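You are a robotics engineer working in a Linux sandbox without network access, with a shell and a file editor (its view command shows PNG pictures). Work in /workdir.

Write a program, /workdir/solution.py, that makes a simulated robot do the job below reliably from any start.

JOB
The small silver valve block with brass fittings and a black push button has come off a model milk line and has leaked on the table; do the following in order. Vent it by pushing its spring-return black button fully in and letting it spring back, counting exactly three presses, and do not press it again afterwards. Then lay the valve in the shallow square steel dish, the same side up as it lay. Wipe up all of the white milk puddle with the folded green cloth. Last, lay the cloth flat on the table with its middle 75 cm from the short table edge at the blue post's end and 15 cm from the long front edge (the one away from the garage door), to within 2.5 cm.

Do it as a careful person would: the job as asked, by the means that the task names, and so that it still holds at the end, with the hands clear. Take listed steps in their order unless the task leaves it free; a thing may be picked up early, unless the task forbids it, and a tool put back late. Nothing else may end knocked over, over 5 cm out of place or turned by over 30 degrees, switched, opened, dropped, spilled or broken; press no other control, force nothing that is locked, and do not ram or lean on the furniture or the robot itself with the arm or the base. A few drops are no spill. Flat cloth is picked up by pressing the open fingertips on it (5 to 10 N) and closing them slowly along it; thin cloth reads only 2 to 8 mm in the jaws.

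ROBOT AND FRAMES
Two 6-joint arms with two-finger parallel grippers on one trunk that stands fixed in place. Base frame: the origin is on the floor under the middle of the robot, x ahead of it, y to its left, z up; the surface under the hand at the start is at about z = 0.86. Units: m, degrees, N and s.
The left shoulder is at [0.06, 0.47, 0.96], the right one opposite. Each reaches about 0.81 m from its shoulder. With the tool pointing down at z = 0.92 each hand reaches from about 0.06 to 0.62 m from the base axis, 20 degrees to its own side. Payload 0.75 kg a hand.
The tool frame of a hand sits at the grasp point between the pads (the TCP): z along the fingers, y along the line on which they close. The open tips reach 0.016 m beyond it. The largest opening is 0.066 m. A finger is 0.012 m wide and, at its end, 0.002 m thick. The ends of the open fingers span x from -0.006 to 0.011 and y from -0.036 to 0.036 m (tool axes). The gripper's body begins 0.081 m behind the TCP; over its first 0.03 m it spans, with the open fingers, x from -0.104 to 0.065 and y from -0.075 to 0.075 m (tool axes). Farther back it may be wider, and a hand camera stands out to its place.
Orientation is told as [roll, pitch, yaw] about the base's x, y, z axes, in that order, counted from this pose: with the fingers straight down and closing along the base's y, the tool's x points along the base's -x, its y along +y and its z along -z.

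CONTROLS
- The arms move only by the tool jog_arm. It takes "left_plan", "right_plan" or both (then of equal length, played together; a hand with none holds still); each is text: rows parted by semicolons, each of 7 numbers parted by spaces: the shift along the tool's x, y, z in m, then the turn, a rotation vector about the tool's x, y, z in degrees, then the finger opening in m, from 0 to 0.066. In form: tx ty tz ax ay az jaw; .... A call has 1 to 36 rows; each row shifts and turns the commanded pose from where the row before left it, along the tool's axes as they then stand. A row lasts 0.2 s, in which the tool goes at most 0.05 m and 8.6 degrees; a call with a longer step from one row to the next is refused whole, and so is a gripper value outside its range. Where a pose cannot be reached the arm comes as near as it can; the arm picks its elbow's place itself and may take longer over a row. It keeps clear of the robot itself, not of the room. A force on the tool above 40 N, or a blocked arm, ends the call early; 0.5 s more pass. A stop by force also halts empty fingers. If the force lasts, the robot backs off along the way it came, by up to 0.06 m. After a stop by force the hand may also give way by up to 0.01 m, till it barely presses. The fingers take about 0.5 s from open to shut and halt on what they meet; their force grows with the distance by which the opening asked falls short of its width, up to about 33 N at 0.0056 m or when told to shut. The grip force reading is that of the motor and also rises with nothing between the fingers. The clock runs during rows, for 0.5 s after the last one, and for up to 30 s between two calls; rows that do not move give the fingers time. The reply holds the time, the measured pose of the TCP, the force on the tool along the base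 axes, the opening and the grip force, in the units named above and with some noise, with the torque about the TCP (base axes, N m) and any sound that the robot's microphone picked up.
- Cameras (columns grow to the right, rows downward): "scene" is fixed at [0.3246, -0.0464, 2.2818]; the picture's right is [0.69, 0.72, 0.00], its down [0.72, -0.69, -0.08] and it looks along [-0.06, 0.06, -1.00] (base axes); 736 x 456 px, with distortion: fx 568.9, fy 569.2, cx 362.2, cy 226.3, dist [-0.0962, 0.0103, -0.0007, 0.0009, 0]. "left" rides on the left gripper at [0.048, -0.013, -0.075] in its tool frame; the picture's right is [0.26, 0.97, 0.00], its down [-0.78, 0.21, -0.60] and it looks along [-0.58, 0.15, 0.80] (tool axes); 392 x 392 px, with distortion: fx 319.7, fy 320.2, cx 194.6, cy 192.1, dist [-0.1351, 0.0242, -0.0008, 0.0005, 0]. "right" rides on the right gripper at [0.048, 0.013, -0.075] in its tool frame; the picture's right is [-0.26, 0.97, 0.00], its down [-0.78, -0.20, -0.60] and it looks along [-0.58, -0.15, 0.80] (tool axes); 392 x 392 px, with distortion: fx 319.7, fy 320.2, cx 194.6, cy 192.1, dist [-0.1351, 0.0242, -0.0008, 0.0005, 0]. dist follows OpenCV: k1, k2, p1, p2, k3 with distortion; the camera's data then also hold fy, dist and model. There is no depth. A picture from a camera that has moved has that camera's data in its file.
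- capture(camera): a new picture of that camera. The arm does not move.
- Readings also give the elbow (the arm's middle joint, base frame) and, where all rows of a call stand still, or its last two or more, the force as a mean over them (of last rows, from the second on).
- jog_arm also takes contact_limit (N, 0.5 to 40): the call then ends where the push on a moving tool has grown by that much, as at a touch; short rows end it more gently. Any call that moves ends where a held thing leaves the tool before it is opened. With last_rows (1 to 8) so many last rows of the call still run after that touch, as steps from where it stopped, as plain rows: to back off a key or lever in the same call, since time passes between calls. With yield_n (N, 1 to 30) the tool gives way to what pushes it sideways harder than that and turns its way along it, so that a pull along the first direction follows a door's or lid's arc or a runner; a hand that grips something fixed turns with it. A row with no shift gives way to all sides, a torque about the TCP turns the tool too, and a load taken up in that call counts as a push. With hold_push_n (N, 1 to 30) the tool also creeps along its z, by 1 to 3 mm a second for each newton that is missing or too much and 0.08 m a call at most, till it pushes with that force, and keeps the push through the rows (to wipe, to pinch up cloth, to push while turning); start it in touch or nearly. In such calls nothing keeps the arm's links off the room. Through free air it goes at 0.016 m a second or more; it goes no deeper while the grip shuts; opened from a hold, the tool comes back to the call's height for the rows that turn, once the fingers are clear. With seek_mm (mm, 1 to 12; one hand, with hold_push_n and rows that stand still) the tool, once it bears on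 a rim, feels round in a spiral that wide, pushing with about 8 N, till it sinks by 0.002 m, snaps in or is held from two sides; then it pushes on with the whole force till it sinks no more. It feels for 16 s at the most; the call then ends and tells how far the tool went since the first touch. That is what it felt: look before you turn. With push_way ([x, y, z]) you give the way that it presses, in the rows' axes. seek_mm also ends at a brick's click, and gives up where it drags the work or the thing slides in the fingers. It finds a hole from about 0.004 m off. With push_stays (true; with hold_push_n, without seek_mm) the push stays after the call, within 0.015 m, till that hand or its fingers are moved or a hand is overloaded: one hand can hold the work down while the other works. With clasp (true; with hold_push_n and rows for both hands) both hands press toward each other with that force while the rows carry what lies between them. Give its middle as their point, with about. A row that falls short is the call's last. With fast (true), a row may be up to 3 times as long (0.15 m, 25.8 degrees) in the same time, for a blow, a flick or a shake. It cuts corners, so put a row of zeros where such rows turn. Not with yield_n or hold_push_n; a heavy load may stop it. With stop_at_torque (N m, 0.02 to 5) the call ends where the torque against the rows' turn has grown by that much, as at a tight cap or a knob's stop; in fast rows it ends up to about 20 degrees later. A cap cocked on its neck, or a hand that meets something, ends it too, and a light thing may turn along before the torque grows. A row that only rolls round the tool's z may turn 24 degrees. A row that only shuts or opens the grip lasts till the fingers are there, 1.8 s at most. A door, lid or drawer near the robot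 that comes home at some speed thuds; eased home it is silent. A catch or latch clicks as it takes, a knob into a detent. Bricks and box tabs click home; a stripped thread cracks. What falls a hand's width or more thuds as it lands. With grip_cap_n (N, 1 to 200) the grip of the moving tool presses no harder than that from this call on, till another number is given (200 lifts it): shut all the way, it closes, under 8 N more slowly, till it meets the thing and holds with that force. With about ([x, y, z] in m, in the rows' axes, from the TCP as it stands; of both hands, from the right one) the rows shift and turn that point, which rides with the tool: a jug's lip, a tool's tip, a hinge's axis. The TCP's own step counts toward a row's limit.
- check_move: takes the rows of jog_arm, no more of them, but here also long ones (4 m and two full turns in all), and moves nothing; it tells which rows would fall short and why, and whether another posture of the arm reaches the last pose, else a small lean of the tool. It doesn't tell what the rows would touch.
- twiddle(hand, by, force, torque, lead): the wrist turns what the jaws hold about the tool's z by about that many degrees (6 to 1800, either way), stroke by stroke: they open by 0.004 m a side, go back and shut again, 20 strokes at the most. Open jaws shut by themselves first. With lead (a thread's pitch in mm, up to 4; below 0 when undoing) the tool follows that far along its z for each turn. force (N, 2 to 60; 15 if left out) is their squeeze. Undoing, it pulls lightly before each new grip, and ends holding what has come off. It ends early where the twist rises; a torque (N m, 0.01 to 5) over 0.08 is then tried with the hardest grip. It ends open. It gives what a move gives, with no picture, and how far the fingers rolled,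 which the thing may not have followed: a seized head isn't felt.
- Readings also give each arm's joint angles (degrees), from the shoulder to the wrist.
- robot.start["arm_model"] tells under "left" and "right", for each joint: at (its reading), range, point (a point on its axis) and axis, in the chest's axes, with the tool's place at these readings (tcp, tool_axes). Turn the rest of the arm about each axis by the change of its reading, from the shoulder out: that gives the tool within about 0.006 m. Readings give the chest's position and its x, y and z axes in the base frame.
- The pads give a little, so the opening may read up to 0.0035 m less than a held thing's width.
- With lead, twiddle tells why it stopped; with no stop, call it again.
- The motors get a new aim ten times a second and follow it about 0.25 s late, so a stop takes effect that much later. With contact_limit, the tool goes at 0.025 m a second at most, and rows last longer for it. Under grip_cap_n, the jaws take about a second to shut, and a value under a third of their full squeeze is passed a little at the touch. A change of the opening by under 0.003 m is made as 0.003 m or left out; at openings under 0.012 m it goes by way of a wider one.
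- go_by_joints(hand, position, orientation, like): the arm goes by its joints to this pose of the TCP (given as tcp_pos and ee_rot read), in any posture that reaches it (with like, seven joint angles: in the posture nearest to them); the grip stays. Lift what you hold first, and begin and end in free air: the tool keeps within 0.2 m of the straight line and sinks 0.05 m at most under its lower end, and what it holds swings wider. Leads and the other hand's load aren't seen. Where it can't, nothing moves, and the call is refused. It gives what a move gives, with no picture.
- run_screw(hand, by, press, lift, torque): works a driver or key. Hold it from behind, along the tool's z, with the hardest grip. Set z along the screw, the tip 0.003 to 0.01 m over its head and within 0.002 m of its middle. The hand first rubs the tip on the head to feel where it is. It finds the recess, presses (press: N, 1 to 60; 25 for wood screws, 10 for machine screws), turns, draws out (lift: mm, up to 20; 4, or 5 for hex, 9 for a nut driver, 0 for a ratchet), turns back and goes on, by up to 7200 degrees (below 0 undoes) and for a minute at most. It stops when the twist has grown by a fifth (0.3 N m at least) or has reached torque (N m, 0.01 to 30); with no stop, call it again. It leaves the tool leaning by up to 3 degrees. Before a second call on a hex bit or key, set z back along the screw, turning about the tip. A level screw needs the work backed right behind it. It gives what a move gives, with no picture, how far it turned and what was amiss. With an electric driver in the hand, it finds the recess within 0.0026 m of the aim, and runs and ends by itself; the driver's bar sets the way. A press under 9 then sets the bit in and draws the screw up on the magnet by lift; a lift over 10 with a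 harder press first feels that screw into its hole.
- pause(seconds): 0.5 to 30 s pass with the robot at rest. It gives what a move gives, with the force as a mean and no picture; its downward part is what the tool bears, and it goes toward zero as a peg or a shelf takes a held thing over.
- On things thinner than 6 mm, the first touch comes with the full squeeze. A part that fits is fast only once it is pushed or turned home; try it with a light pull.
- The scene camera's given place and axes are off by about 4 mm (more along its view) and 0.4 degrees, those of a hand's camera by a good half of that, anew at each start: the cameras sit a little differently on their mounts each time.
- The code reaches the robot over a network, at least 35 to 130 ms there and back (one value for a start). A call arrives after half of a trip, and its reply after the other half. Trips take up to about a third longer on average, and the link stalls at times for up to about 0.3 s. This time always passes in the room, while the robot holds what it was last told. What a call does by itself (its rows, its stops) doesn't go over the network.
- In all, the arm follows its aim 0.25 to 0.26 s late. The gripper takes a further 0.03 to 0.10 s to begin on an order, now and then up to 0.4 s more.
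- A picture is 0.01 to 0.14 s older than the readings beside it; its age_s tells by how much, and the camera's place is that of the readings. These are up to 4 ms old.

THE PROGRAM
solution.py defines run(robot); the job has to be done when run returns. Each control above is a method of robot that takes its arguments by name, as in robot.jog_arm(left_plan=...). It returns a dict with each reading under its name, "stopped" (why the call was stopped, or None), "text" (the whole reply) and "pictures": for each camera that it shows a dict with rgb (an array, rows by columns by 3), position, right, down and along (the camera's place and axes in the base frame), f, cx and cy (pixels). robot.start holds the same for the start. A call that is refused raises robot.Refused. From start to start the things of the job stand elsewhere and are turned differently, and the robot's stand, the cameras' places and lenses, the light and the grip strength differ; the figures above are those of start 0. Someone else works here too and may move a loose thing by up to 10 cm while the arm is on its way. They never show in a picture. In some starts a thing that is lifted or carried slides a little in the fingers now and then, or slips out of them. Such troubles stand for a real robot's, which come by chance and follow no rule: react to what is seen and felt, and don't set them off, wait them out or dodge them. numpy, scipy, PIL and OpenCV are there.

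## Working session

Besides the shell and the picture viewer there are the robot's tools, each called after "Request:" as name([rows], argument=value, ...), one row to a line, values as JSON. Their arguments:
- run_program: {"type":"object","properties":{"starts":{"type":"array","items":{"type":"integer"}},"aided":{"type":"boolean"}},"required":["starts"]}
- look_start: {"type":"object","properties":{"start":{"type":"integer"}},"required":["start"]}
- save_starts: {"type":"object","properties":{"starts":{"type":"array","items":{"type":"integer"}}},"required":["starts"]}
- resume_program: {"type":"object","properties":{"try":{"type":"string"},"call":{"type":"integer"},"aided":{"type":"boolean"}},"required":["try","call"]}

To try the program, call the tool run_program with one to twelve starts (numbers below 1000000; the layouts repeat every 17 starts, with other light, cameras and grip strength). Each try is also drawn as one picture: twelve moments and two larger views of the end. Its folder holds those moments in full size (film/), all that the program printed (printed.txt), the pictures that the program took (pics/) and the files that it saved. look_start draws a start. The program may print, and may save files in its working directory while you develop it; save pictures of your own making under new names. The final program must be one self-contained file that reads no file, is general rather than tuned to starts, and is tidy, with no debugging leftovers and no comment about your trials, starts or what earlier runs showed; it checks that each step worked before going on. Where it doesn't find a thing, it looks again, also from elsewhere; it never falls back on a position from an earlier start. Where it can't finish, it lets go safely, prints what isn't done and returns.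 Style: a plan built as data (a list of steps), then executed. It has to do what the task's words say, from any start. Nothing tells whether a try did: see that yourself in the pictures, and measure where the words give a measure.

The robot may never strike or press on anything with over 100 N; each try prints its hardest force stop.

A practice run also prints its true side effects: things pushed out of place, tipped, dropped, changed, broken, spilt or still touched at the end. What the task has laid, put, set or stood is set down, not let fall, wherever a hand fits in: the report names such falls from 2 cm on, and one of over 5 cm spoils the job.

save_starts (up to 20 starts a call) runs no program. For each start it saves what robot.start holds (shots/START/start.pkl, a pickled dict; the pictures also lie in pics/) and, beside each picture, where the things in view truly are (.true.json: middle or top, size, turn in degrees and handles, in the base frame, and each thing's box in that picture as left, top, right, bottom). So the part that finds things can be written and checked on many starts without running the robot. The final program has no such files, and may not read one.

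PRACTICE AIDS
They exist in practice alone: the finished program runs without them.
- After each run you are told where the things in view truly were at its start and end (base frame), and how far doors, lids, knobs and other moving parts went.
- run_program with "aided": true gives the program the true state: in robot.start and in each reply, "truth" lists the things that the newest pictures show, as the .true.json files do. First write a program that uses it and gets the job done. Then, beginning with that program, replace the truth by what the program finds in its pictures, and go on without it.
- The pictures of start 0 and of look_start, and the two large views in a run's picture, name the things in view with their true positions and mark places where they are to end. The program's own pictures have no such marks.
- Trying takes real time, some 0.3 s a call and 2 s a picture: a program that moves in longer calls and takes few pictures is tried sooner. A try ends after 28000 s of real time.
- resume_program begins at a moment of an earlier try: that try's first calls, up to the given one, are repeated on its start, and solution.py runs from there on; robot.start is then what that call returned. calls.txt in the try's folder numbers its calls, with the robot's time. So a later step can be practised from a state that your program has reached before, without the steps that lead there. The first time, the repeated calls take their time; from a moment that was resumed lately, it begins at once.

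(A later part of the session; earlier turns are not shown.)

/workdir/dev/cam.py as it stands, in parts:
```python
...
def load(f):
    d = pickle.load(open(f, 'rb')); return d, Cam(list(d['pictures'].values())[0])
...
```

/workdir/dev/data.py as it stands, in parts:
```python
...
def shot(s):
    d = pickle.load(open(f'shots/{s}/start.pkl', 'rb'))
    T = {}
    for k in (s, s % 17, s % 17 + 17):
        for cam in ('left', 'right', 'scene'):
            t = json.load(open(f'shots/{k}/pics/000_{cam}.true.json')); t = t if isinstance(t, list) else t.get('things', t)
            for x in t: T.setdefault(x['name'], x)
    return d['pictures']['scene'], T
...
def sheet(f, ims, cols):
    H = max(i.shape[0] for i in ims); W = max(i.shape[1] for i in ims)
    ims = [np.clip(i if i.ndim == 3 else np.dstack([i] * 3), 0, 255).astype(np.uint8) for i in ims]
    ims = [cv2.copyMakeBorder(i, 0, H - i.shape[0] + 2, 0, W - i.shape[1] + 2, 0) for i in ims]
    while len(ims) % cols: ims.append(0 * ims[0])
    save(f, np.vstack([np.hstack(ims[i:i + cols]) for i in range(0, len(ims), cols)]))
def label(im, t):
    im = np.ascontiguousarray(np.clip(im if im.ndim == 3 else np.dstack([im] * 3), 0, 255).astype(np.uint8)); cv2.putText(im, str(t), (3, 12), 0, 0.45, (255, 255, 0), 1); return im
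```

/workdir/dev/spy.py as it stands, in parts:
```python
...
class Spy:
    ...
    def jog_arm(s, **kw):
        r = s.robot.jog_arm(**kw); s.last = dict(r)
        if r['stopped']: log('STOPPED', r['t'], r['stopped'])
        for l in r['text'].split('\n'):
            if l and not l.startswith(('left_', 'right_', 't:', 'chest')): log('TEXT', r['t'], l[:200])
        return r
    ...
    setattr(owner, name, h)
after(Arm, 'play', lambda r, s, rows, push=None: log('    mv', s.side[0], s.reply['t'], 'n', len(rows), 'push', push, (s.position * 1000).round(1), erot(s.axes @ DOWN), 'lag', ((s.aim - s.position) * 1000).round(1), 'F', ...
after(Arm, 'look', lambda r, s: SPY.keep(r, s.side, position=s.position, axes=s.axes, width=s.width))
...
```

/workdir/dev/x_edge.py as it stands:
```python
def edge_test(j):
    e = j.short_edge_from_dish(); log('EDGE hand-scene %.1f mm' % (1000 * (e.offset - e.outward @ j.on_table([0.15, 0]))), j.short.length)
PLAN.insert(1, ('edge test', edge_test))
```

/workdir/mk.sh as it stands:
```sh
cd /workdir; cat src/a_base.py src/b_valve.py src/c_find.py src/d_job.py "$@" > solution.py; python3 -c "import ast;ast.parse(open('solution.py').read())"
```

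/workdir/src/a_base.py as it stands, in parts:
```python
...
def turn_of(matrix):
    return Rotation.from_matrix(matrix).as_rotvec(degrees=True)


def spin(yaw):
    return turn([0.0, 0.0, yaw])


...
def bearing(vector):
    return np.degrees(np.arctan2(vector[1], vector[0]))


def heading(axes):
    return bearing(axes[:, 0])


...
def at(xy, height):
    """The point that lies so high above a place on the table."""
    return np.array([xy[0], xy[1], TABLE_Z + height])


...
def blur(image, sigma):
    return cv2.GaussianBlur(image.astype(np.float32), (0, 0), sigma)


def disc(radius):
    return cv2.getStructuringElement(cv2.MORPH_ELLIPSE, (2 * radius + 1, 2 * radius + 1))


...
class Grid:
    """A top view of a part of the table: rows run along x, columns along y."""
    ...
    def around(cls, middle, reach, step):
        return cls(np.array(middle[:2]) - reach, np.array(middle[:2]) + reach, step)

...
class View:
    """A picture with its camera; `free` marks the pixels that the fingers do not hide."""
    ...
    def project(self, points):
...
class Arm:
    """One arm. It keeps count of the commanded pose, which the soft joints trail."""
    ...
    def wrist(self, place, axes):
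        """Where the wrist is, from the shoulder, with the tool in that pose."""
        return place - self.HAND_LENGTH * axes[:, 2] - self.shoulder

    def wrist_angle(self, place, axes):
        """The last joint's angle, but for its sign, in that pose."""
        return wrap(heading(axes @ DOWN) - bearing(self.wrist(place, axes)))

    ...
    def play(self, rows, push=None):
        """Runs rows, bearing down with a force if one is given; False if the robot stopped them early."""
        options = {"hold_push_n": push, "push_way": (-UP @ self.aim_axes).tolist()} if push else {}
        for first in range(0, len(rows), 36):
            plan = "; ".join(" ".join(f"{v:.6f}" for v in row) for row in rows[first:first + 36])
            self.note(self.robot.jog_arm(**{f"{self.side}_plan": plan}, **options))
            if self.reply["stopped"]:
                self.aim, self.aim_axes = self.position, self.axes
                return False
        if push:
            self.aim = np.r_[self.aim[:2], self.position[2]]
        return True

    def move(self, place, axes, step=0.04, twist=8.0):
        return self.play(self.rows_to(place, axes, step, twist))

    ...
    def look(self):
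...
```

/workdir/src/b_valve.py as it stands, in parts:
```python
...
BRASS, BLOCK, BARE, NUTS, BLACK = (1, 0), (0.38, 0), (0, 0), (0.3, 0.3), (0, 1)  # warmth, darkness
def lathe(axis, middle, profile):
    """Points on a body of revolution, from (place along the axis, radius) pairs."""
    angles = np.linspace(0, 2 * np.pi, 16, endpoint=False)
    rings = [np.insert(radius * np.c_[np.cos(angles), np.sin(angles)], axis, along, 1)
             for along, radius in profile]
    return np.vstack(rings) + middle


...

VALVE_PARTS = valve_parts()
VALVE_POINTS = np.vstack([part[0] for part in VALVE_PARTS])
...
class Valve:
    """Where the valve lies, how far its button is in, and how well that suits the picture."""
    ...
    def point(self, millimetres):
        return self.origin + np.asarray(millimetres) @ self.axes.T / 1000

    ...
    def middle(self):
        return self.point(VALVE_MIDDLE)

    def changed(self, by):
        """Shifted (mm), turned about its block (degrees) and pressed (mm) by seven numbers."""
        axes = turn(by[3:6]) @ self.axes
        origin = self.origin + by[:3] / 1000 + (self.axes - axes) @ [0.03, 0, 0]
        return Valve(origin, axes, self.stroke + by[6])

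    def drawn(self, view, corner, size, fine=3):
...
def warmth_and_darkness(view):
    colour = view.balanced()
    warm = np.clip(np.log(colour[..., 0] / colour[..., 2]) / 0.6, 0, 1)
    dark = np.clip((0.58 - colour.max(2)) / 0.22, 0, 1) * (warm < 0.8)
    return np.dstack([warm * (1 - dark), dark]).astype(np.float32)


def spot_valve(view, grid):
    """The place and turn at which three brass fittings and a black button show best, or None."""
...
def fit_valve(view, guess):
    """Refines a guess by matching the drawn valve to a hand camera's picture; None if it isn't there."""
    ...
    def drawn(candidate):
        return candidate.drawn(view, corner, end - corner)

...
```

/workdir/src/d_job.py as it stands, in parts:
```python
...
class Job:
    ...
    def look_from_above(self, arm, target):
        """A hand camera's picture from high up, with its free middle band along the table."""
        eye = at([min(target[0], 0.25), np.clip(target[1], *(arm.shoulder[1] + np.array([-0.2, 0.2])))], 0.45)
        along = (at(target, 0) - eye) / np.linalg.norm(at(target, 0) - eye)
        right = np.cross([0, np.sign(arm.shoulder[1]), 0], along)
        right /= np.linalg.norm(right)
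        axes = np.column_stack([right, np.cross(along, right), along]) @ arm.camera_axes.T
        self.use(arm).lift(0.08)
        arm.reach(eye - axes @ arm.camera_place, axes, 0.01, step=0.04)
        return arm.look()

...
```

```bash
cd /workdir && python3 - <<'E'
s=open('src/a_base.py').read()
s=s.replace('''            if self.reply["stopped"]:
                self.aim, self.aim_axes = self.position, self.axes
                return False
        if push:''','''            if self.reply["stopped"] or "out of reach" in self.reply["text"]:
                break
        else:
            if push:
                self.aim = np.r_[self.aim[:2], self.position[2]]
            if np.linalg.norm(self.aim - self.position) < 0.06:
                return True
        self.aim, self.aim_axes = self.position, self.axes
        return False
#CUT''')
a=s.index('#CUT'); b=s.index('\n    def move(')
s=s[:a]+s[b:]
s=s.replace('False if the robot stopped them early.','False if the arm did not follow them.')
open('src/a_base.py','w').write(s)
s=open('src/d_job.py').read()
s=s.replace('np.cross([0, np.sign(arm.shoulder[1]), 0], along)','np.cross([-0.25, np.copysign(1, arm.shoulder[1] - eye[1]), 0], along)').replace('0.2])))], 0.45)','0.2])))], 0.43)').replace('np.array([-0.2, 0.2])','np.array([-0.3, 0.3])')
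open('src/d_job.py','w').write(s)
s=open('dev/spy.py').read()
s=s.replace("if l and not l.startswith(","if l and 'joints allow' not in l and not l.startswith(").replace("'q7', s.reply[s.side + '_joint angles'][6]","'q', s.reply[s.side + '_joint angles'][3:]")
open('dev/spy.py','w').write(s)
E
cat > /tmp/h.py <<'E'
import sys; sys.path.insert(0,'dev')
from data import *
for f in 'a_base b_valve c_find d_job'.split(): exec(open(f'src/{f}.py').read())
class R: start=pickle.load(open('shots/0/start.pkl','rb'))
j=Job(R)
def q(arm,p,a):
    w=arm.wrist(p,a); d=np.linalg.norm(w); e=np.arctan2(w[2],np.hypot(*w[:2]))-np.arccos(min(1,d/0.606)); f=spin(bearing(w))@[np.cos(e),0,np.sin(e)]
    return round(d,3),round(np.degrees(np.arccos(f@a[:,2]))),round(arm.wrist_angle(p,a))
Arm.reach=lambda s,p,a,*k,**kw: print(s.side,p,q(s,p,a)); Arm.look=lambda s:None; Job.use=lambda s,a:a
for x in (0.25,0.41):
  for y in (0.1,0.3,0.38,0.46,0.48,0.55,0.62): j.look_from_above(j.left,[x,y])
for y in (-0.1,-0.35): j.look_from_above(j.right,[0.33,y])
E
python3 /tmp/h.py; grep STOPPED runs/011_start0/log.txt; grep TEXT runs/011_start0/log.txt | cut -d' ' -f3-9 | sort | uniq -c; sh mk.sh dev/spy.py dev/x_edge.py
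```

```text
left [0.2506 0.1501 1.2014] (np.float64(0.451), 66, 133)
left [0.2506 0.2946 1.1994] (np.float64(0.435), 90, 106)
left [0.2506 0.3746 1.1994] (np.float64(0.432), 105, 79)
left [0.2506 0.4546 1.1994] (np.float64(0.443), 118, 54)
left [0.252  0.4851 1.1994] (np.float64(0.443), 117, -91)
left [0.252  0.5551 1.1994] (np.float64(0.433), 106, -112)
left [0.252  0.6251 1.1994] (np.float64(0.433), 93, -136)
left [0.2815 0.151  1.207 ] (np.float64(0.436), 53, 118)
left [0.2821 0.2946 1.2053] (np.float64(0.415), 73, 94)
left [0.2821 0.3746 1.2053] (np.float64(0.412), 89, 63)
left [0.2821 0.4546 1.2053] (np.float64(0.423), 105, 36)
left [0.2834 0.4851 1.2058] (np.float64(0.424), 104, -70)
left [0.2834 0.5551 1.2058] (np.float64(0.413), 91, -93)
left [0.2834 0.6251 1.2058] (np.float64(0.413), 76, -121)
right [ 0.2669 -0.1514  1.2033] (np.float64(0.443), 59, -125)
right [ 0.2672 -0.3456  1.2015] (np.float64(0.421), 90, -82)
STOPPED 124.3 stopped in row 5 (left hand): the force on the tool passed its limit at 40 N (the readings are from after the stop); the commanded pose is now the measured one
STOPPED 156.2 stopped in row 19 (left hand): the force on the tool passed its limit at 40 N (the readings are from after the stop); the commanded pose is now the measured one
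     56 left hand out of reach, approached as
     85 left joints allow a turn about the
      3 right joints allow a turn about the
      1 stopped in row 19 (left hand): the
      1 stopped in row 5 (left hand): the
     19 stops so far: 1, the hardest at
      5 stops so far: 2, the hardest at
```

```bash
cd /workdir && sed -i 's/np.cross(\[-0.25, np.copysign/np.cross([-0.4, np.copysign/' src/d_job.py && sed -i "s/if l and 'joints allow' not in l/if l and 'joints allow' not in l and 'stops so far' not in l and 'stopped in' not in l/" dev/spy.py && sh mk.sh dev/spy.py dev/x_edge.py
```

```text
(no output)
```

Request:
run_program(starts=[0], aided=true)

```text
start 0: the program ran to its end; ended at 308 s after 186 calls; force stops 0; side effects: none; picture: runs/012_start0/film.png
truly, at the start (base frame, m): black valve button middle [0.335, 0.151, 0.876], slid to -0.0 (shut 0.0, open 0.004); push-button air valve middle [0.299, 0.153, 0.874], turned 96.0 degrees; weigh dish top [0.375, 0.425, 0.864], turned -12.0 degrees; folded cleaning cloth middle [0.31, -0.215, 0.87], turned -33.0 degrees; table front strip top [0.325, -0.12, 0.86], turned -90.0 degrees; square weighing dish middle [0.375, 0.425, 0.866], turned -12.0 degrees; steel spur gear middle [0.525, -0.255, 0.874], turned -90.0 degrees; set-screw shaft collar middle [0.5, -0.33, 0.867], turned -90.0 degrees; bearing inner ring middle [0.621, 0.313, 0.892], turned to 0.0 degrees (shut 0.0, open 360.0); scrubbing brush middle [0.615, -0.265, 0.877], turned -8.0 degrees; black pillow block bearing middle [0.623, 0.313, 0.893], turned -90.0 degrees
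truly, at the end (base frame, m): black valve button middle [0.414, 0.448, 0.88], slid to -0.0 (shut 0.0, open 0.004); push-button air valve middle [0.381, 0.436, 0.878], turned 118.0 degrees; weigh dish top [0.379, 0.428, 0.864], turned -13.0 degrees; folded cleaning cloth middle [0.339, -0.087, 0.87], turned -1.0 degrees; table front strip top [0.325, -0.12, 0.86], turned -90.0 degrees
truly, parts that move: black valve button slides from 0 (shut) to 4 (open) mm: -0 at the start, -0 to 4 on the way, -0 at the end; bearing inner ring turns from 0 (shut) to 360 (open) degrees: 0 at the start, 0 to 0 on the way, 0 at the end; long puller jaw turns from -4 (shut) to 45 (open) degrees: -0 at the start, -0 to -0 on the way, -0 at the end; short puller jaw turns from -4 (shut) to 45 (open) degrees: -0 at the start, -0 to -0 on the way, -0 at the end; puller forcing screw turns from 0 (shut) to 6912 (open) degrees: 1440 at the start, 1440 to 1440 on the way, 1440 at the end; grease gun nozzle slides from 0 (shut) to 14 (open) mm: -0 at the start, -0 to -0 on the way, -0 at the end
Done: look over the table.
Done: edge test.
Done: press the button three times.
Done: lay the valve in the dish.
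Done: wipe up the milk.
Done: lay the cloth in its place.
t 307.9 clicks 3
```

```bash
cd /workdir && grep -v '    mv' runs/012_start0/log.txt | tr -s ' ' | cut -c1-190
```

```text
 edge 0 0.553 [-1. -0.0035] -0.1885
 valvespot 0 (array([0.3 , 0.1493, 0.876 ]), 6, 0.91)
 dishspot 0 (array([0.3794, 0.4289, 0.86 ]), 78, 0.58)
 milk 0 [(1322, [0.383, 0.044])]
 edge 0 0.360 [0. 1.] 0.6685
 dishspot 1 (array([0.362 , 0.4479, 0.86 ]), 78, 0.61)
 dishfit 1 [0.3667 0.4463 0.8603] [ 0.5 -1.4 78. ] 0.74 spot 0.61 [0.362 0.4479 0.86 ] [[0.375, 0.425, 0.866], -12.0]
 edge 1 0.259 [0. 1.] 0.6845
EDGE hand-scene -1.6 mm 0.3599607601761818
>> press_button 29.3
 valve 2 True [303. 157. 872.] [ 0.6 -0.4 3.9] stroke 0.1 match 0.86 pad [ 32.2 30.9 118.4] [ 0.1 -0.9 -107.1] ([0.299, 0.153, 0.874], 96.0, 0, -0.0) w 0.066
 valve 3 True [299. 152. 872.] [ 0.4 -2.7 3.5] stroke -0.6 match 0.89 pad [46.9 27.1 36.2] [ -2. -0.4 -108.7] ([0.299, 0.153, 0.874], 96.0, 0, -0.0) w 0.066
 valve 4 True [300. 153. 874.] [ 1. -2.1 3.4] stroke -0.2 match 0.89 pad [39.1 23.2 35.1] [ 0.9 0. -108.6] ([0.299, 0.153, 0.874], 96.0, 0, -0.0) w 0.066
 valve 5 True [299. 151. 873.] [ 0. -2.6 3.3] stroke -1.0 match 0.89 pad [41.8 24.8 7.4] [ -0.9 0.9 -109.2] ([0.299, 0.153, 0.874], 96.0, 0, -0.0) w 0.066
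 valve 6 True [299. 151. 874.] [ 0.4 -2.2 3.2] stroke -1.1 match 0.88 pad [40.2 22.6 7.4] [ 0.5 -0.1 -109. ] ([0.299, 0.153, 0.874], 96.0, 0, -0.0) w 0.066
TEXT 56.9 heard: click
 valve 7 True [299. 152. 873.] [ 0.5 -2.2 -0.7] stroke 3.0 match 0.89 pad [38.6 22.3 7.9] [ 0.2 -0.5 -105. ] ([0.3, 0.154, 0.874], 92.0, 1, 0.004) w 0.0496
 valve 8 True [293. 152. 873.] [ 0.4 -2.2 -5.1] stroke -0.9 match 0.89 pad [44.3 24.8 8.3] [ 0.3 0.1 -100.5] ([0.294, 0.153, 0.874], 87.0, 0, -0.0) w 0.0656
<< press_button 1
>> press_button 58.9
 valve 9 True [296. 158. 871.] [ 0.8 -1.1 -4.4] stroke 0.2 match 0.87 pad [ 36.9 33.7 115.9] [ -0.7 -1.7 -109.5] ([0.294, 0.153, 0.874], 87.0, 0, -0.0) w 0.0656
 valve 10 True [294. 154. 873.] [ 1.1 -1.5 -5. ] stroke -0.2 match 0.89 pad [43. 26.4 37.7] [ -0.2 -0.3 -108.3] ([0.294, 0.153, 0.874], 87.0, 0, -0.0) w 0.0656
 valve 11 True [294. 154. 874.] [ 1.2 -1.7 -5. ] stroke -0.1 match 0.89 pad [40.1 23.6 36.4] [ -0.2 -0. -108.8] ([0.294, 0.153, 0.874], 87.0, 0, -0.0) w 0.0656
 valve 12 True [293. 152. 873.] [ 0.7 -2. -5.1] stroke -0.8 match 0.89 pad [42. 24.6 6.9] [ -0.5 0.4 -108.8] ([0.294, 0.153, 0.874], 87.0, 0, -0.0) w 0.0656
 valve 13 True [293. 152. 874.] [ 0.6 -2.1 -5.1] stroke -0.9 match 0.89 pad [41.3 21.5 6.3] [ -0.1 0.1 -109.1] ([0.294, 0.153, 0.874], 87.0, 0, -0.0) w 0.0656
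TEXT 84.3 heard: click
 valve 14 True [293. 151. 874.] [ 0.8 0.3 -9.3] stroke 4.0 match 0.90 pad [38.1 22.4 7.5] [ 2.4 0.7 -105.3] ([0.294, 0.152, 0.874], 83.0, 1, 0.004) w 0.0498
 valve 15 True [286. 153. 873.] [ 0.6 -1.7 -14.5] stroke -1.1 match 0.90 pad [43.3 24.1 7.4] [ 0.1 0.4 -100.2] ([0.287, 0.153, 0.874], 78.0, 0, -0.0) w 0.0658
<< press_button 1
>> press_button 86.1
 valve 16 True [289. 158. 871.] [ 1. -0.8 -13.8] stroke 0.1 match 0.87 pad [ 37.5 34.3 116.5] [ 0. -1.4 -109.4] ([0.287, 0.153, 0.874], 78.0, 0, -0.0) w 0.0658
 valve 17 True [287. 154. 873.] [ 1.2 -1.3 -14.3] stroke -0.5 match 0.88 pad [41.6 26.7 35.4] [ -0.4 -0.4 -108.6] ([0.287, 0.153, 0.874], 78.0, 0, -0.0) w 0.0658
 valve 18 True [287. 154. 873.] [ 1.3 -1.4 -14.4] stroke -0.4 match 0.88 pad [39.3 24. 35.1] [ -0.3 0. -108.8] ([0.287, 0.153, 0.874], 78.0, 0, -0.0) w 0.0658
 valve 19 True [286. 152. 874.] [ 1. -1.4 -14.5] stroke -0.9 match 0.89 pad [41.7 23.4 6.4] [ 0.1 0.3 -109.2] ([0.287, 0.153, 0.874], 78.0, 0, -0.0) w 0.0658
 valve 20 True [286. 153. 874.] [ 1.1 -1.4 -14.6] stroke -1.3 match 0.89 pad [40.2 22.8 8. ] [ 0.2 0.1 -109.1] ([0.287, 0.153, 0.874], 78.0, 0, -0.0) w 0.0658
TEXT 116.5 heard: click
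 valve 21 True [286. 154. 874.] [ 0.8 0.5 -18.8] stroke 3.8 match 0.90 pad [38.1 22.1 9. ] [ 1.9 0.9 -104.9] ([0.288, 0.154, 0.874], 74.0, 0, 0.004) w 0.0496
 valve 22 True [279. 155. 874.] [ 0.9 -1.2 -24.4] stroke -1.0 match 0.89 pad [43.5 24.8 8.5] [ 0.2 0.3 -99.4] ([0.281, 0.154, 0.874], 68.0, 0, -0.0) w 0.0656
<< press_button 1
>> pick_up_valve 118.4
 valve 23 True [284. 155. 880.] [ 0.4 1.5 -23.5] stroke 1.3 match 0.80 pad [ 15.3 -48.7 106.8] [-1.1 0.4 89.3] ([0.281, 0.154, 0.874], 68.0, 0, -0.0) w 0.0656
 valve 24 True [281. 154. 875.] [ 2.1 8.7 -23.8] stroke 2.9 match 0.80 pad [ 14.5 -23.8 37.9] [-6.7 1.5 90.4] ([0.281, 0.154, 0.874], 68.0, 0, -0.0) w 0.0656
 valve 25 True [281. 154. 875.] [ 3. 11.8 -23.6] stroke 4.2 match 0.82 pad [ 15.2 -27.2 34.1] [-3. 0.7 89.7] ([0.281, 0.154, 0.874], 68.0, 0, -0.0) w 0.0656
 valve 26 True [281. 155. 874.] [ 3.5 11.7 -23.5] stroke 4.5 match 0.80 pad [ 18.9 -28.9 37.8] [-0.1 0.6 90. ] ([0.281, 0.154, 0.874], 68.0, 0, -0.0) w 0.0656
 valve 27 True [280. 153. 876.] [ 2.1 3.9 -22.6] stroke 0.0 match 0.83 pad [ 20.7 -26.3 5.7] [ 7.4 -1. 88.6] ([0.281, 0.155, 0.874], 70.0, 0, -0.0) w 0.0512
 valve 28 True [281. 151. 880.] [ 2. -6.8 -23.8] stroke 0.0 match 0.87 pad [ 19. -25.4 0.4] [18.5 -1.2 89.3] ([0.282, 0.154, 0.877], 69.0, 6, -0.0) w 0.0282
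<< pick_up_valve True
>> carry_over_dish 147.8
 valve 29 True [380. 428. 903.] [-1.5 1.4 33.3] stroke 0.0 match 0.90 pad [ 18.8 -25.6 0.3] [17.3 -2.4 89.3] ([0.379, 0.433, 0.899], 126.0, 2, -0.0) w 0.0281
 dishspot 29 None
 dishspot 30 None
>> let_go 155.8
 valve 31 True [381. 439. 880.] [ 0.7 3.2 25.9] stroke -0.1 match 0.80 pad [ 16.1 -50.8 137.8] [-3.1 1.1 97.1] ([0.381, 0.436, 0.878], 118.0, 0, -0.0) w 0.0655
 dishspot 31 (array([0.3813, 0.4448, 0.86 ]), 75, 0.42)
 dishfit 31 [0.3833 0.436 0.8775] [-0.1 -1.2 75.1] 0.82 spot 0.42 [0.3813 0.4448 0.86 ] [[0.379, 0.428, 0.866], -13.0]
<< valve_is_in_dish True
 cloth 32 (array([ 0.3141, -0.2082]), array([0.1249, 0.8767]), '-32.7 0.89') [[0.31, -0.215, 0.87], -33.0, [0.161, 0.168, 0.02]]
>> slide_cloth 186.4 [[0.15, 0.792]]
 shows_cloth 33 True
 cloth 34 (array([ 0.3454, -0.1241]), array([0.1564, 0.7926]), '-10.0 0.89') [[0.342, -0.13, 0.87], -10.0, [0.161, 0.168, 0.02]]
>> slide_cloth 220.4 [[0.18, 0.792], [0.18, 0.617], [0.18, 0.707], [0.18, 0.617], [0.18, 0.792]]
 shows_cloth 35 True
 cloth 36 (array([ 0.3696, -0.1161]), array([0.1807, 0.7846]), '-6.9 0.89') [[0.367, -0.122, 0.87], -7.0, [0.161, 0.168, 0.02]]
 milk 36 []
>> slide_cloth 274.8 [[0.15, 0.75]]
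 shows_cloth 37 True
 cloth 38 (array([ 0.3413, -0.0811]), array([0.1525, 0.7496]), '-0.6 0.89') [[0.339, -0.087, 0.87], -1.0, [0.161, 0.168, 0.02]]
END 307.9 clicks 3 0
```

View /workdir/runs/012_start0/film.png

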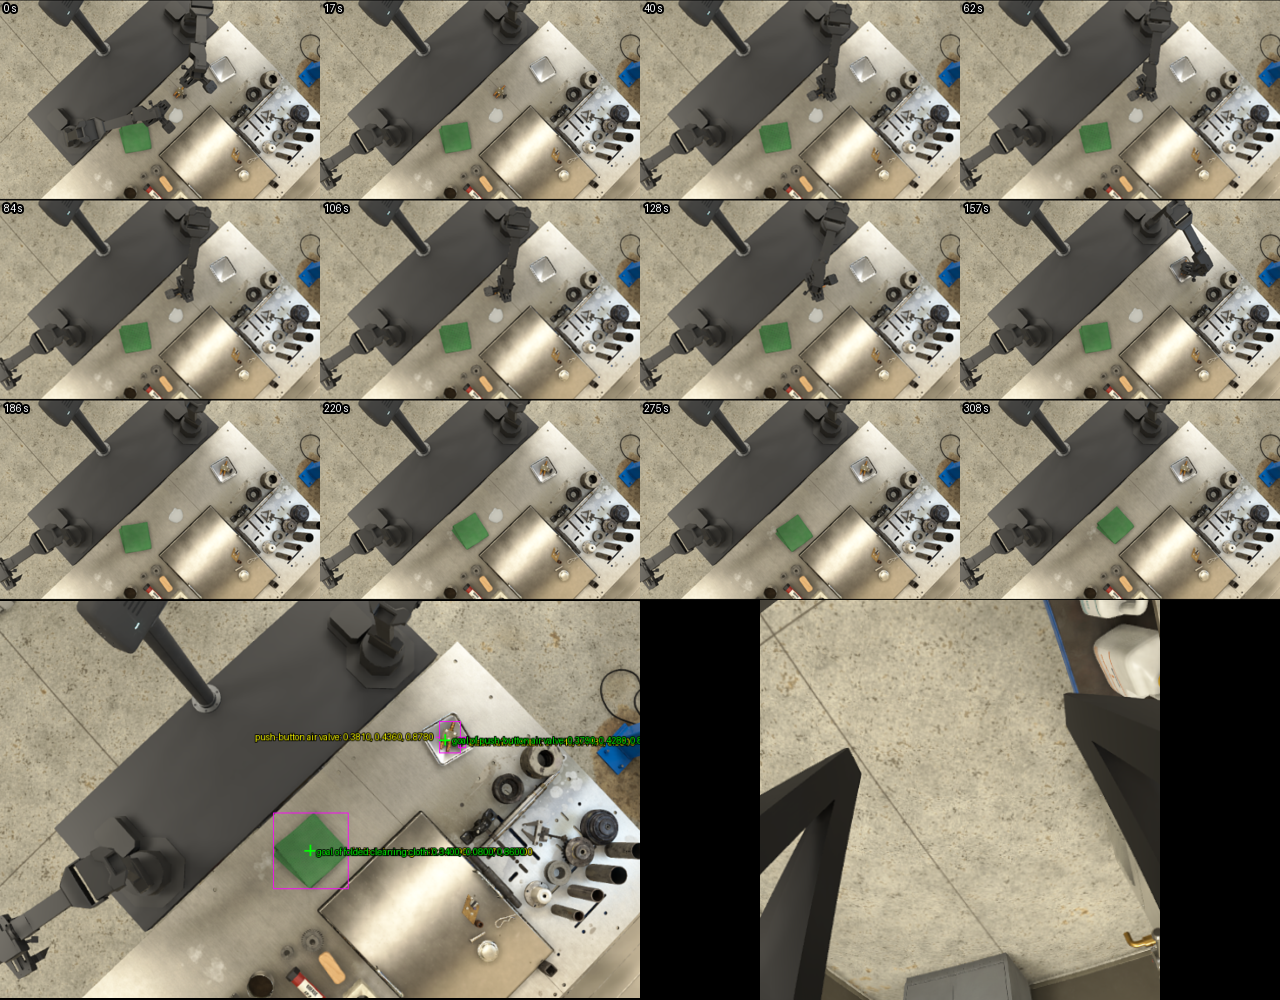

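```bash
cd /workdir && cat >> dev/data.py <<'E'
def src():
    g = {}
    for f in 'a_base b_valve c_find d_job'.split(): exec(compile(open(f'/workdir/src/{f}.py').read(), f, 'exec'), g)
    return {k: v for k, v in g.items() if not k.startswith('__')}, g
_S, G = src(); globals().update(_S)
def lv(f):
    d = pickle.load(open(glob.glob(f)[0], 'rb')); v = View.__new__(View); v.__dict__.update(d['view']); v.rgb = v.rgb.astype(np.float32); v.free = v.free.astype(np.float32); v.d = d
    return v
def masked(v):
    im = v.rgb.copy(); e = cv2.morphologyEx(v.free, cv2.MORPH_GRADIENT, np.ones((2, 2))) > 0.5; im[e] = (0, 255, 255); return im
def erot(R): return Rotation.from_matrix(R).as_euler('xyz', degrees=True).round(1)
E
cat > dev/vs.py <<'E'
import sys; sys.path.insert(0,'dev')
from data import *
# usage: vs.py cols run:n,n,n ...
ims=[]
for a in sys.argv[2:]:
    r,ns=a.split(':')
    for n in ns.split(','): ims.append(label(masked(lv('runs/%s/v%03d_*'%(r,int(n)))),r+' '+n))
sheet('/tmp/a.png',ims,int(sys.argv[1]))
E
python3 dev/vs.py 4 012_start0:1,6,23,26,28,29,31,33; cat dev/calib.py | head -60
```

```text
import sys; sys.path.insert(0,'dev')
from cam import *
from lib0 import rpy
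import glob,time
from scipy.spatial.transform import Rotation as Rot
np.set_printoptions(precision=2,suppress=True,linewidth=170)
P0=dict(bu1=37,bv0=-9.6,bv1=18.2,top=9.5,f1=8.5,f2=26.5,f3=22.5,fw=0,r=5,hex=5.8,sAu=19.5,sAv=-5.5,sBu=7,sBv=14.5,sCu=31,sCv=14.5,btn0=58,btn1=65,btnr=15,btn2=68.2,tipa=-39.7,bw=0)
def lathe(axis,c,prof):
    a=np.linspace(0,2*np.pi,20,endpoint=False); out=[]
    for h,r in prof:
        p=np.zeros((20,3)); o=[i for i in range(3) if i!=axis]; p[:,o[0]]=r*np.cos(a);p[:,o[1]]=r*np.sin(a);p[:,axis]=h; out.append(p+c)
    return np.vstack(out)/1000
def model(q):
    parts=[]
    blk=np.array([[u,v,w] for u in (0,q['bu1']) for v in (q['bv0'],q['bv1']) for w in (-15,q['top'])])/1000
    cell=(0,37,-10,18)
    parts.append((blk,cell,(0.38,0)))
    for k in 'ABC': parts.append((lathe(2,[q['s%su'%k],q['s%sv'%k],0],[(q['top'],3.5),(q['top']+1.5,3.2)]),cell,(0,0)))
    for u,v0,v1,c in ((q['f1'],q['bv0'],q['tipa'],(0,37,-40,-10)),(q['f2'],q['bv0'],q['tipa'],(0,37,-40,-10)),(q['f3'],q['bv1'],q['tipa']+89,(0,37,18,50))):
        s=np.sign(v1)
        for prof in ([(v0,q['hex']),(v0+6*s,q['hex'])],[(v0+6*s,3.6),(v0+10*s,3.6)],[(v0+10*s,q['r']+.4),(v1-4*s,q['r']),(v1,3.6)]):
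            parts.append((lathe(1,[u,0,q['fw']],prof),c,(1,0)))
    parts.append((lathe(0,[0,0,q['bw']],[(38,11.5),(48,11.5),(52,7)]),(37,53,-12,12),(0.3,0.3)))
    parts.append((lathe(0,[0,0,q['bw']],[(52,5.5),(58,5.5)]),(53,58,-15,15),(0,1)))
    parts.append((lathe(0,[0,0,q['bw']],[(q['btn0'],q['btnr']-1),(q['btn0']+1.5,q['btnr']),(q['btn1']-1.5,q['btnr']),(q['btn1'],q['btnr']-1),(q['btn2']-.7,7),(q['btn2'],1)]),(58,69,-15,15),(0,1)))
    return parts
def chans(rgb):
    f=cv2.GaussianBlur(rgb.astype(np.float32),(0,0),0.6)+8; g=f.mean(2); ref=np.median(f[(g>80)&(g<240)],0); n=f/ref
    dark=np.clip((0.62-n.max(2))/0.25,0,1)
    warm=np.clip(np.log(n[...,0]/n[...,2])/0.6,0,1)
    return np.dstack([warm*(1-dark*(warm<0.8)),dark*(warm<0.8)]).astype(np.float32)
def fingers(d,c,side='left'):
    R=rpy(*d[side+'_ee_rot']);p=np.array(d[side+'_tcp_pos']);m=np.zeros((392,392),np.uint8);w=d[side+'_gripper_width']/2
    for s in (-1,1):
        pts=[[x,s*(w+y),z] for z,xs,ys in ((0.016,(-0.001,0.008),(0.001,0.003)),(-0.03,(-0.016,0.022),(0.001,0.014))) for x in xs for y in ys]
        cv2.fillConvexPoly(m,cv2.convexHull(c.px(p+np.array(pts)@R.T).astype(np.int32)),1)
    return cv2.dilate(m,np.ones((13,13),np.uint8))
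def draw(c,parts,R,t,S=3):
    im=np.zeros((392*S,392*S,2),np.uint8); e=R.T@(c.p-t)*1000
    for pts,cell,val in sorted(parts,key=lambda p:(-max(p[1][0]-e[0],e[0]-p[1][1],0),-max(p[1][2]-e[1],e[1]-p[1][3],0))):
        uv=(c.px(t+pts@R.T)+0.5)*S-0.5
        cv2.fillConvexPoly(im,cv2.convexHull((uv*16).round().astype(np.int32)),(255*val[0],255*val[1]),cv2.LINE_8,4)
    return cv2.resize(im,(392,392),interpolation=cv2.INTER_AREA).astype(np.float32)/255
def res(v,parts,x,sig):
    R=Rot.from_rotvec(x[3:],degrees=True).as_matrix()
    r=(draw(v['c'],parts,R,x[:3]/1000)-v['ch'])*v['ok'][...,None]
    return cv2.GaussianBlur(r,(0,0),sig)[::2,::2].ravel()
V=[]
calls=[l for l in open('runs/003_start0/printed.txt')]
for f in sorted(glob.glob('runs/003_start0/s*_left.pkl'))[1:]:
    d,c=load(f)
    if 'left_ee_rot' not in d:
        d0=pickle.load(open('shots/0/start.pkl','rb')); fm=fingers(d0,Cam(d0['pictures']['left']))
    else: fm=fingers(d,c)
    V.append(dict(c=c,ch=chans(c.rgb),ok=1-fm.astype(np.float32),x=np.array([280,150,876,0,0,6.])))
print(d.keys())
q=dict(P0)
def jac(f,x,h):
    return np.column_stack([(f(x+h[i]*np.eye(len(x))[i])-f(x-h[i]*np.eye(len(x))[i]))/(2*h[i]) for i in range(len(x))])
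for v in V:
```

View /tmp/a.png

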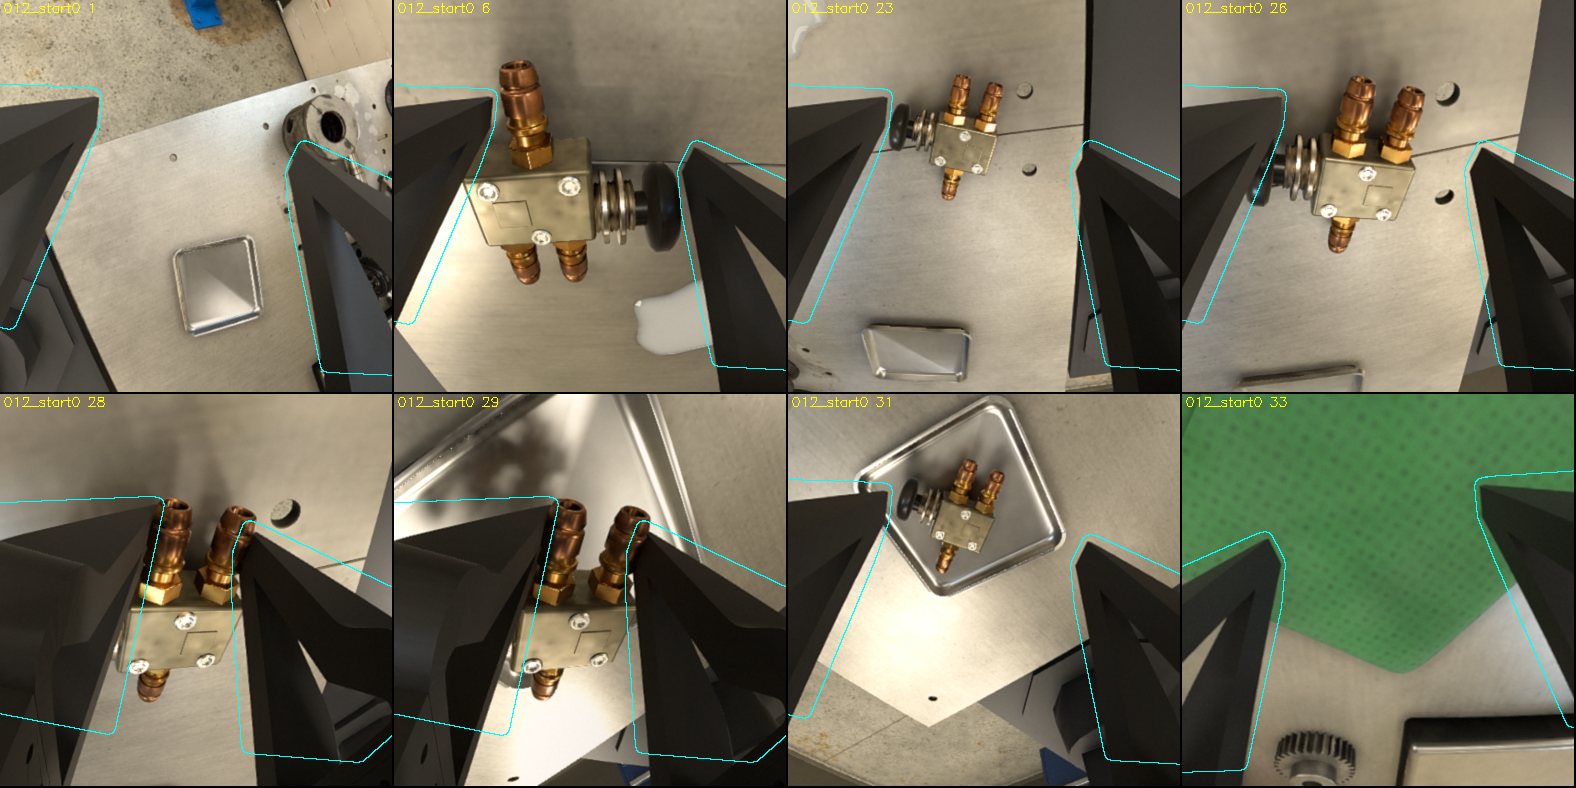

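```bash
cd /workdir && cat > dev/calib2.py <<'E'
import sys; sys.path.insert(0,'dev')
from data import *
from multiprocessing import Pool
cv2.setNumThreads(1)
P0=dict(bx1=36.5,by0=-10.2,by1=19.5,top=6,bot=-15,f1=8.6,f2=28.4,f3=21,fz=-3,fz3=-3,tip=-39.3,hex=6.8,hl=6,neck=3.8,nl=10,r1=5.6,r2=5.2,r3=3.6,
  s1x=19.9,s1y=-5.5,s2x=6.7,s2y=15.1,s3x=31.7,sr=3.5,n0=38,n1=48,nr=11.5,b0=56.6,b1=64.1,b2=67.6,br=14.5,wb=38,wn=30,dn=30)
def parts(q):
    cell=(0,37,-10,19); P=[(np.array([[x,y,z] for x in (0,q['bx1']) for y in (q['by0'],q['by1']) for z in (q['bot'],q['top'])]),cell,(q['wb']/100,0))]
    P+=[(lathe(2,[x,y,0],[(q['top'],q['sr']),(q['top']+1.2,q['sr']-.3)]),cell,BARE) for x,y in ((q['s1x'],q['s1y']),(q['s2x'],q['s2y']),(q['s3x'],q['s2y']))]
    for x,root,tip,z in ((q['f1'],q['by0'],q['tip'],q['fz']),(q['f2'],q['by0'],q['tip'],q['fz']),(q['f3'],q['by1'],q['tip']+89,q['fz3'])):
        w=np.sign(tip)
        for pr in ([(root,q['hex']),(root+q['hl']*w,q['hex'])],[(root+q['hl']*w,q['neck']),(root+q['nl']*w,q['neck'])],[(root+q['nl']*w,q['r1']),(tip-4*w,q['r2']),(tip,q['r3'])]):
            P.append((lathe(1,[x,0,z],pr),(0,37,*sorted((root,tip))),BRASS))
    P.append((lathe(0,0,[(q['n0'],q['nr']),(q['n1'],q['nr']),(52,7)]),(37,53,-15,15),(q['wn']/100,q['dn']/100)))
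    P.append((lathe(0,0,[(52,5.5),(58,5.5)]),(53,57,-15,15),BLACK))
    r=q['br']; P.append((lathe(0,0,[(q['b0'],r-1),(q['b0']+1.5,r),(q['b1']-1.5,r),(q['b1'],r-1),(q['b2']-.7,7),(q['b2'],1)]),(57,68,-15,15),BLACK))
    return P
def guess(T):
    T=T['push-button air valve']; ax=spin(T['yaw']-90); return Valve(at(T['centre'],0.016)-ax@[0.0265,0.0048,0],ax)
V=[]
for s in (18,22,6):
    class R:
        start=pickle.load(open(f'shots/{s}/start.pkl','rb'))
        def capture(camera): return R.d
    a=Arm(R,'left')
    for n in range(0,9):
        if n==1: continue
        R.d=pickle.load(open(f'runs/010_start{s}/s{n:02d}_left.pkl','rb')); a.width=R.d['left_gripper_width']; v=a.look()
        if n<3: continue
        T={x['name']:x for x in R.d['truth']}
        if 'push-button air valve' not in T: continue
        g=spot_valve(v,Grid.around(guess(T).middle,0.06,0.002)); w=g and fit_valve(v,g)
        if w: V.append([v,Valve(w.origin,w.axes),(s,n)])
for n in (2,4,6,13,23,24,26,27,31):
    v=lv('runs/012_start0/v%03d_*'%n); w=fit_valve(v,guess(v.d['T']))
    if w: V.append([v,Valve(w.origin,w.axes),(0,n)])
for e in V:
    v,w=e[:2]; px=v.project(w.point(VALVE_POINTS)); c=np.maximum(px.min(0).astype(int)-15,0); en=np.minimum(px.max(0).astype(int)+15,392); win=np.s_[c[1]:en[1],c[0]:en[0]]
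    pm=v.focal[0]/np.linalg.norm(w.origin-v.eye)/1000
    e+=[c,en-c,warmth_and_darkness(v)[win],cv2.dilate((w.drawn(v,c,en-c)>0.1).astype(np.uint8),disc(int(pm*2.8)))*v.free[win][...,None],pm]
K=list(P0); H=np.array([.4,.4,.7,1,1,.7])
def work(a):
    i,w,q=a; v,_,_,c,sz,seen,wt,pm=V[i]
    def r(w,q):
        G['VALVE_PARTS']=parts(q); return blur((w.drawn(v,c,sz)-seen)*wt,max(1,.6*pm))[::2,::2].ravel().astype(float)
    r0=r(w,q); A=np.column_stack([(r(w.changed(np.r_[n,0]),q)-r(w.changed(np.r_[-n,0]),q))/(2*n.sum()) for n in np.diag(H)])
    B=np.column_stack([(r(w,{**q,k:q[k]+h})-r(w,{**q,k:q[k]-h}))/(2*h) for k in K for h in [3 if k in('wb','wn','dn') else .4]])
    return A.T@A,A.T@B,B.T@B,A.T@r0,B.T@r0,r0@r0
q=dict(P0); W=[e[1] for e in V]
with Pool(8) as pool:
  for it in range(14):
    out=pool.map(work,[(i,W[i],q) for i in range(len(V))]); S=np.eye(len(K))*.3; b=.3*np.array([q[k]-P0[k] for k in K]); pr=np.diag([0,0,0,.03,.03,0]); st=[]
    for w,(AA,AB,BB,Ar,Br,e) in zip(W,out):
        tl=np.r_[0,0,0,turn_of(w.axes@spin(-heading(w.axes)))]; Ai=np.linalg.inv(AA+pr); Ar=Ar+pr@tl; S+=BB-AB.T@Ai@AB; b+=Br-AB.T@Ai@Ar; st.append((Ai,Ar,AB))
    dq=-np.linalg.solve(S+np.eye(len(K))*.5,b); q={k:q[k]+d for k,d in zip(K,dq)}
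    W=[w.changed(np.r_[-Ai@(Ar+AB@dq),0]) for w,(Ai,Ar,AB) in zip(W,st)]
    if it%4==1: print(it,sum(o[5] for o in out))
print({k:round(float(x),1) for k,x in q.items()})
for e,w in zip(V,W): print(e[2],erot(e[1].axes),erot(w.axes),round(e[1].middle[2],4),round(w.middle[2],4))
G['VALVE_PARTS']=parts(q); ims=[]
for i in (1,2,3,4,len(V)-7,len(V)-3):
    v,_,_,c,sz,seen,wt,pm=V[i]; d=W[i].drawn(v,c,sz); f=lambda m:255*np.dstack([m[...,0],m[...,0]*.6,m[...,1]])
    ims.append(np.vstack([v.rgb[c[1]:c[1]+sz[1],c[0]:c[0]+sz[0]],f(seen),f(d)]))
sheet('/tmp/a.png',ims,6)
E
nproc; time python3 dev/calib2.py
```

```text
2Traceback (most recent call last):
  File "/workdir/dev/calib2.py", line 52, in <module>
    out=pool.map(work,[(i,W[i],q) for i in range(len(V))]); S=np.eye(len(K))*.3; b=.3*np.array([q[k]-P0[k] for k in K]); pr=np.diag([0,0,0,.03,.03,0]); st=[]
    return self._map_async(func, iterable, mapstar, chunksize).get()
           ~~~~~~~~~~~~~~~~~~~~~~~~~~~~~~~~~~~~~~~~~~~~~~~~~~~~~~~^^
    raise self._value
    put(task)
    ~~~^^^^^^
    self._send_bytes(_ForkingPickler.dumps(obj))
                     ~~~~~~~~~~~~~~~~~~~~~^^^^^
    cls(buf, protocol).dump(obj)
    ~~~~~~~~~~~~~~~~~~~~~~~^^^^^
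_pickle.PicklingError: Can't pickle <class 'Valve'>: attribute lookup Valve on builtins failed

real	0m8.674s
user	0m8.633s
sys	0m0.232s
```

```bash
cd /workdir && sed -i "s/    g = {}/    g = {'__name__': 'data'}/" dev/data.py && sed -i 's/Pool(8)/Pool(2)/' dev/calib2.py && time OMP_NUM_THREADS=1 python3 dev/calib2.py 2>&1 | tail -36
```

```text
1 2730.3204162830457
5 2574.2461129401304
9 2569.924781019744
13 2569.826467239757
{'bx1': 37.1, 'by0': -9.1, 'by1': 20.0, 'top': 6.8, 'bot': -13.7, 'f1': 8.2, 'f2': 28.3, 'f3': 20.8, 'fz': -1.4, 'fz3': -3.3, 'tip': -39.2, 'hex': 6.9, 'hl': 6.7, 'neck': 4.8, 'nl': 10.9, 'r1': 5.9, 'r2': 5.1, 'r3': 4.0, 's1x': 19.5, 's1y': -4.7, 's2x': 6.4, 's2y': 16.2, 's3x': 31.9, 'sr': 3.8, 'n0': 37.7, 'n1': 49.8, 'nr': 13.7, 'b0': 56.9, 'b1': 64.5, 'b2': 67.2, 'br': 15.3, 'wb': 28.4, 'wn': 21.7, 'dn': 31.6}
(18, 3) [ -1.6  -0.5 -17.6] [  0.8  -2.  -17.6] 0.8776 0.8748
(18, 4) [ -1.2   1.1 -17.5] [  0.9  -0.7 -17.5] 0.8774 0.8753
(18, 5) [ -2.5  -2.3 -18.2] [  1.6  -1.  -17.1] 0.8784 0.8748
(18, 6) [ -0.8  -0.5 -17.9] [  1.6  -0.  -17.7] 0.8768 0.8754
(18, 7) [ -3.2  -3.2 -16.2] [ -2.1  -2.2 -15.9] 0.8781 0.8736
(18, 8) [ -0.5  -0.1 -17.9] [  1.6  -0.3 -17.8] 0.8754 0.8744
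(22, 3) [ -5.7   3.1 -36.9] [ -3.7   1.7 -36.7] 0.8765 0.8736
(22, 4) [ -3.6   1.8 -51.9] [ -2.6   1.  -51. ] 0.8736 0.87
(6, 3) [-0.3 -3.7 91.5] [ 2.8 -2.4 92.1] 0.8756 0.8721
(6, 4) [-1.4 11.8 76.7] [ 1.9  6.7 77.1] 0.8763 0.8731
(6, 7) [ 4.8 -1.9 71. ] [ 3.9 -0.6 73.4] 0.8749 0.8703
(0, 2) [ 0.6 -0.3  3.9] [ 3.1 -1.7  3.9] 0.8716 0.8704
(0, 4) [ 0.9 -2.1  3.4] [ 3.6 -1.5  3.3] 0.8737 0.8729
(0, 6) [ 0.4 -2.2  3.2] [ 3.3 -1.9  3.1] 0.8737 0.8736
(0, 13) [ 0.6 -2.1 -5.2] [ 3.4 -1.8 -5.3] 0.8738 0.8736
(0, 23) [  0.3   1.6 -23.4] [  3.1  -1.1 -23.4] 0.8796 0.8751
(0, 24) [  2.    8.7 -23.8] [  3.7   8.3 -23.6] 0.8754 0.8735
(0, 26) [  3.4  11.  -23.5] [  4.8   9.8 -23.2] 0.8742 0.8721
(0, 27) [  1.7   1.9 -22.7] [  3.3   1.  -22.7] 0.8764 0.8748
(0, 31) [ 0.9  2.9 25.8] [ 2.6 -1.  25.7] 0.8795 0.8785
real	0m33.153s
user	0m53.378s
sys	0m0.259s
```

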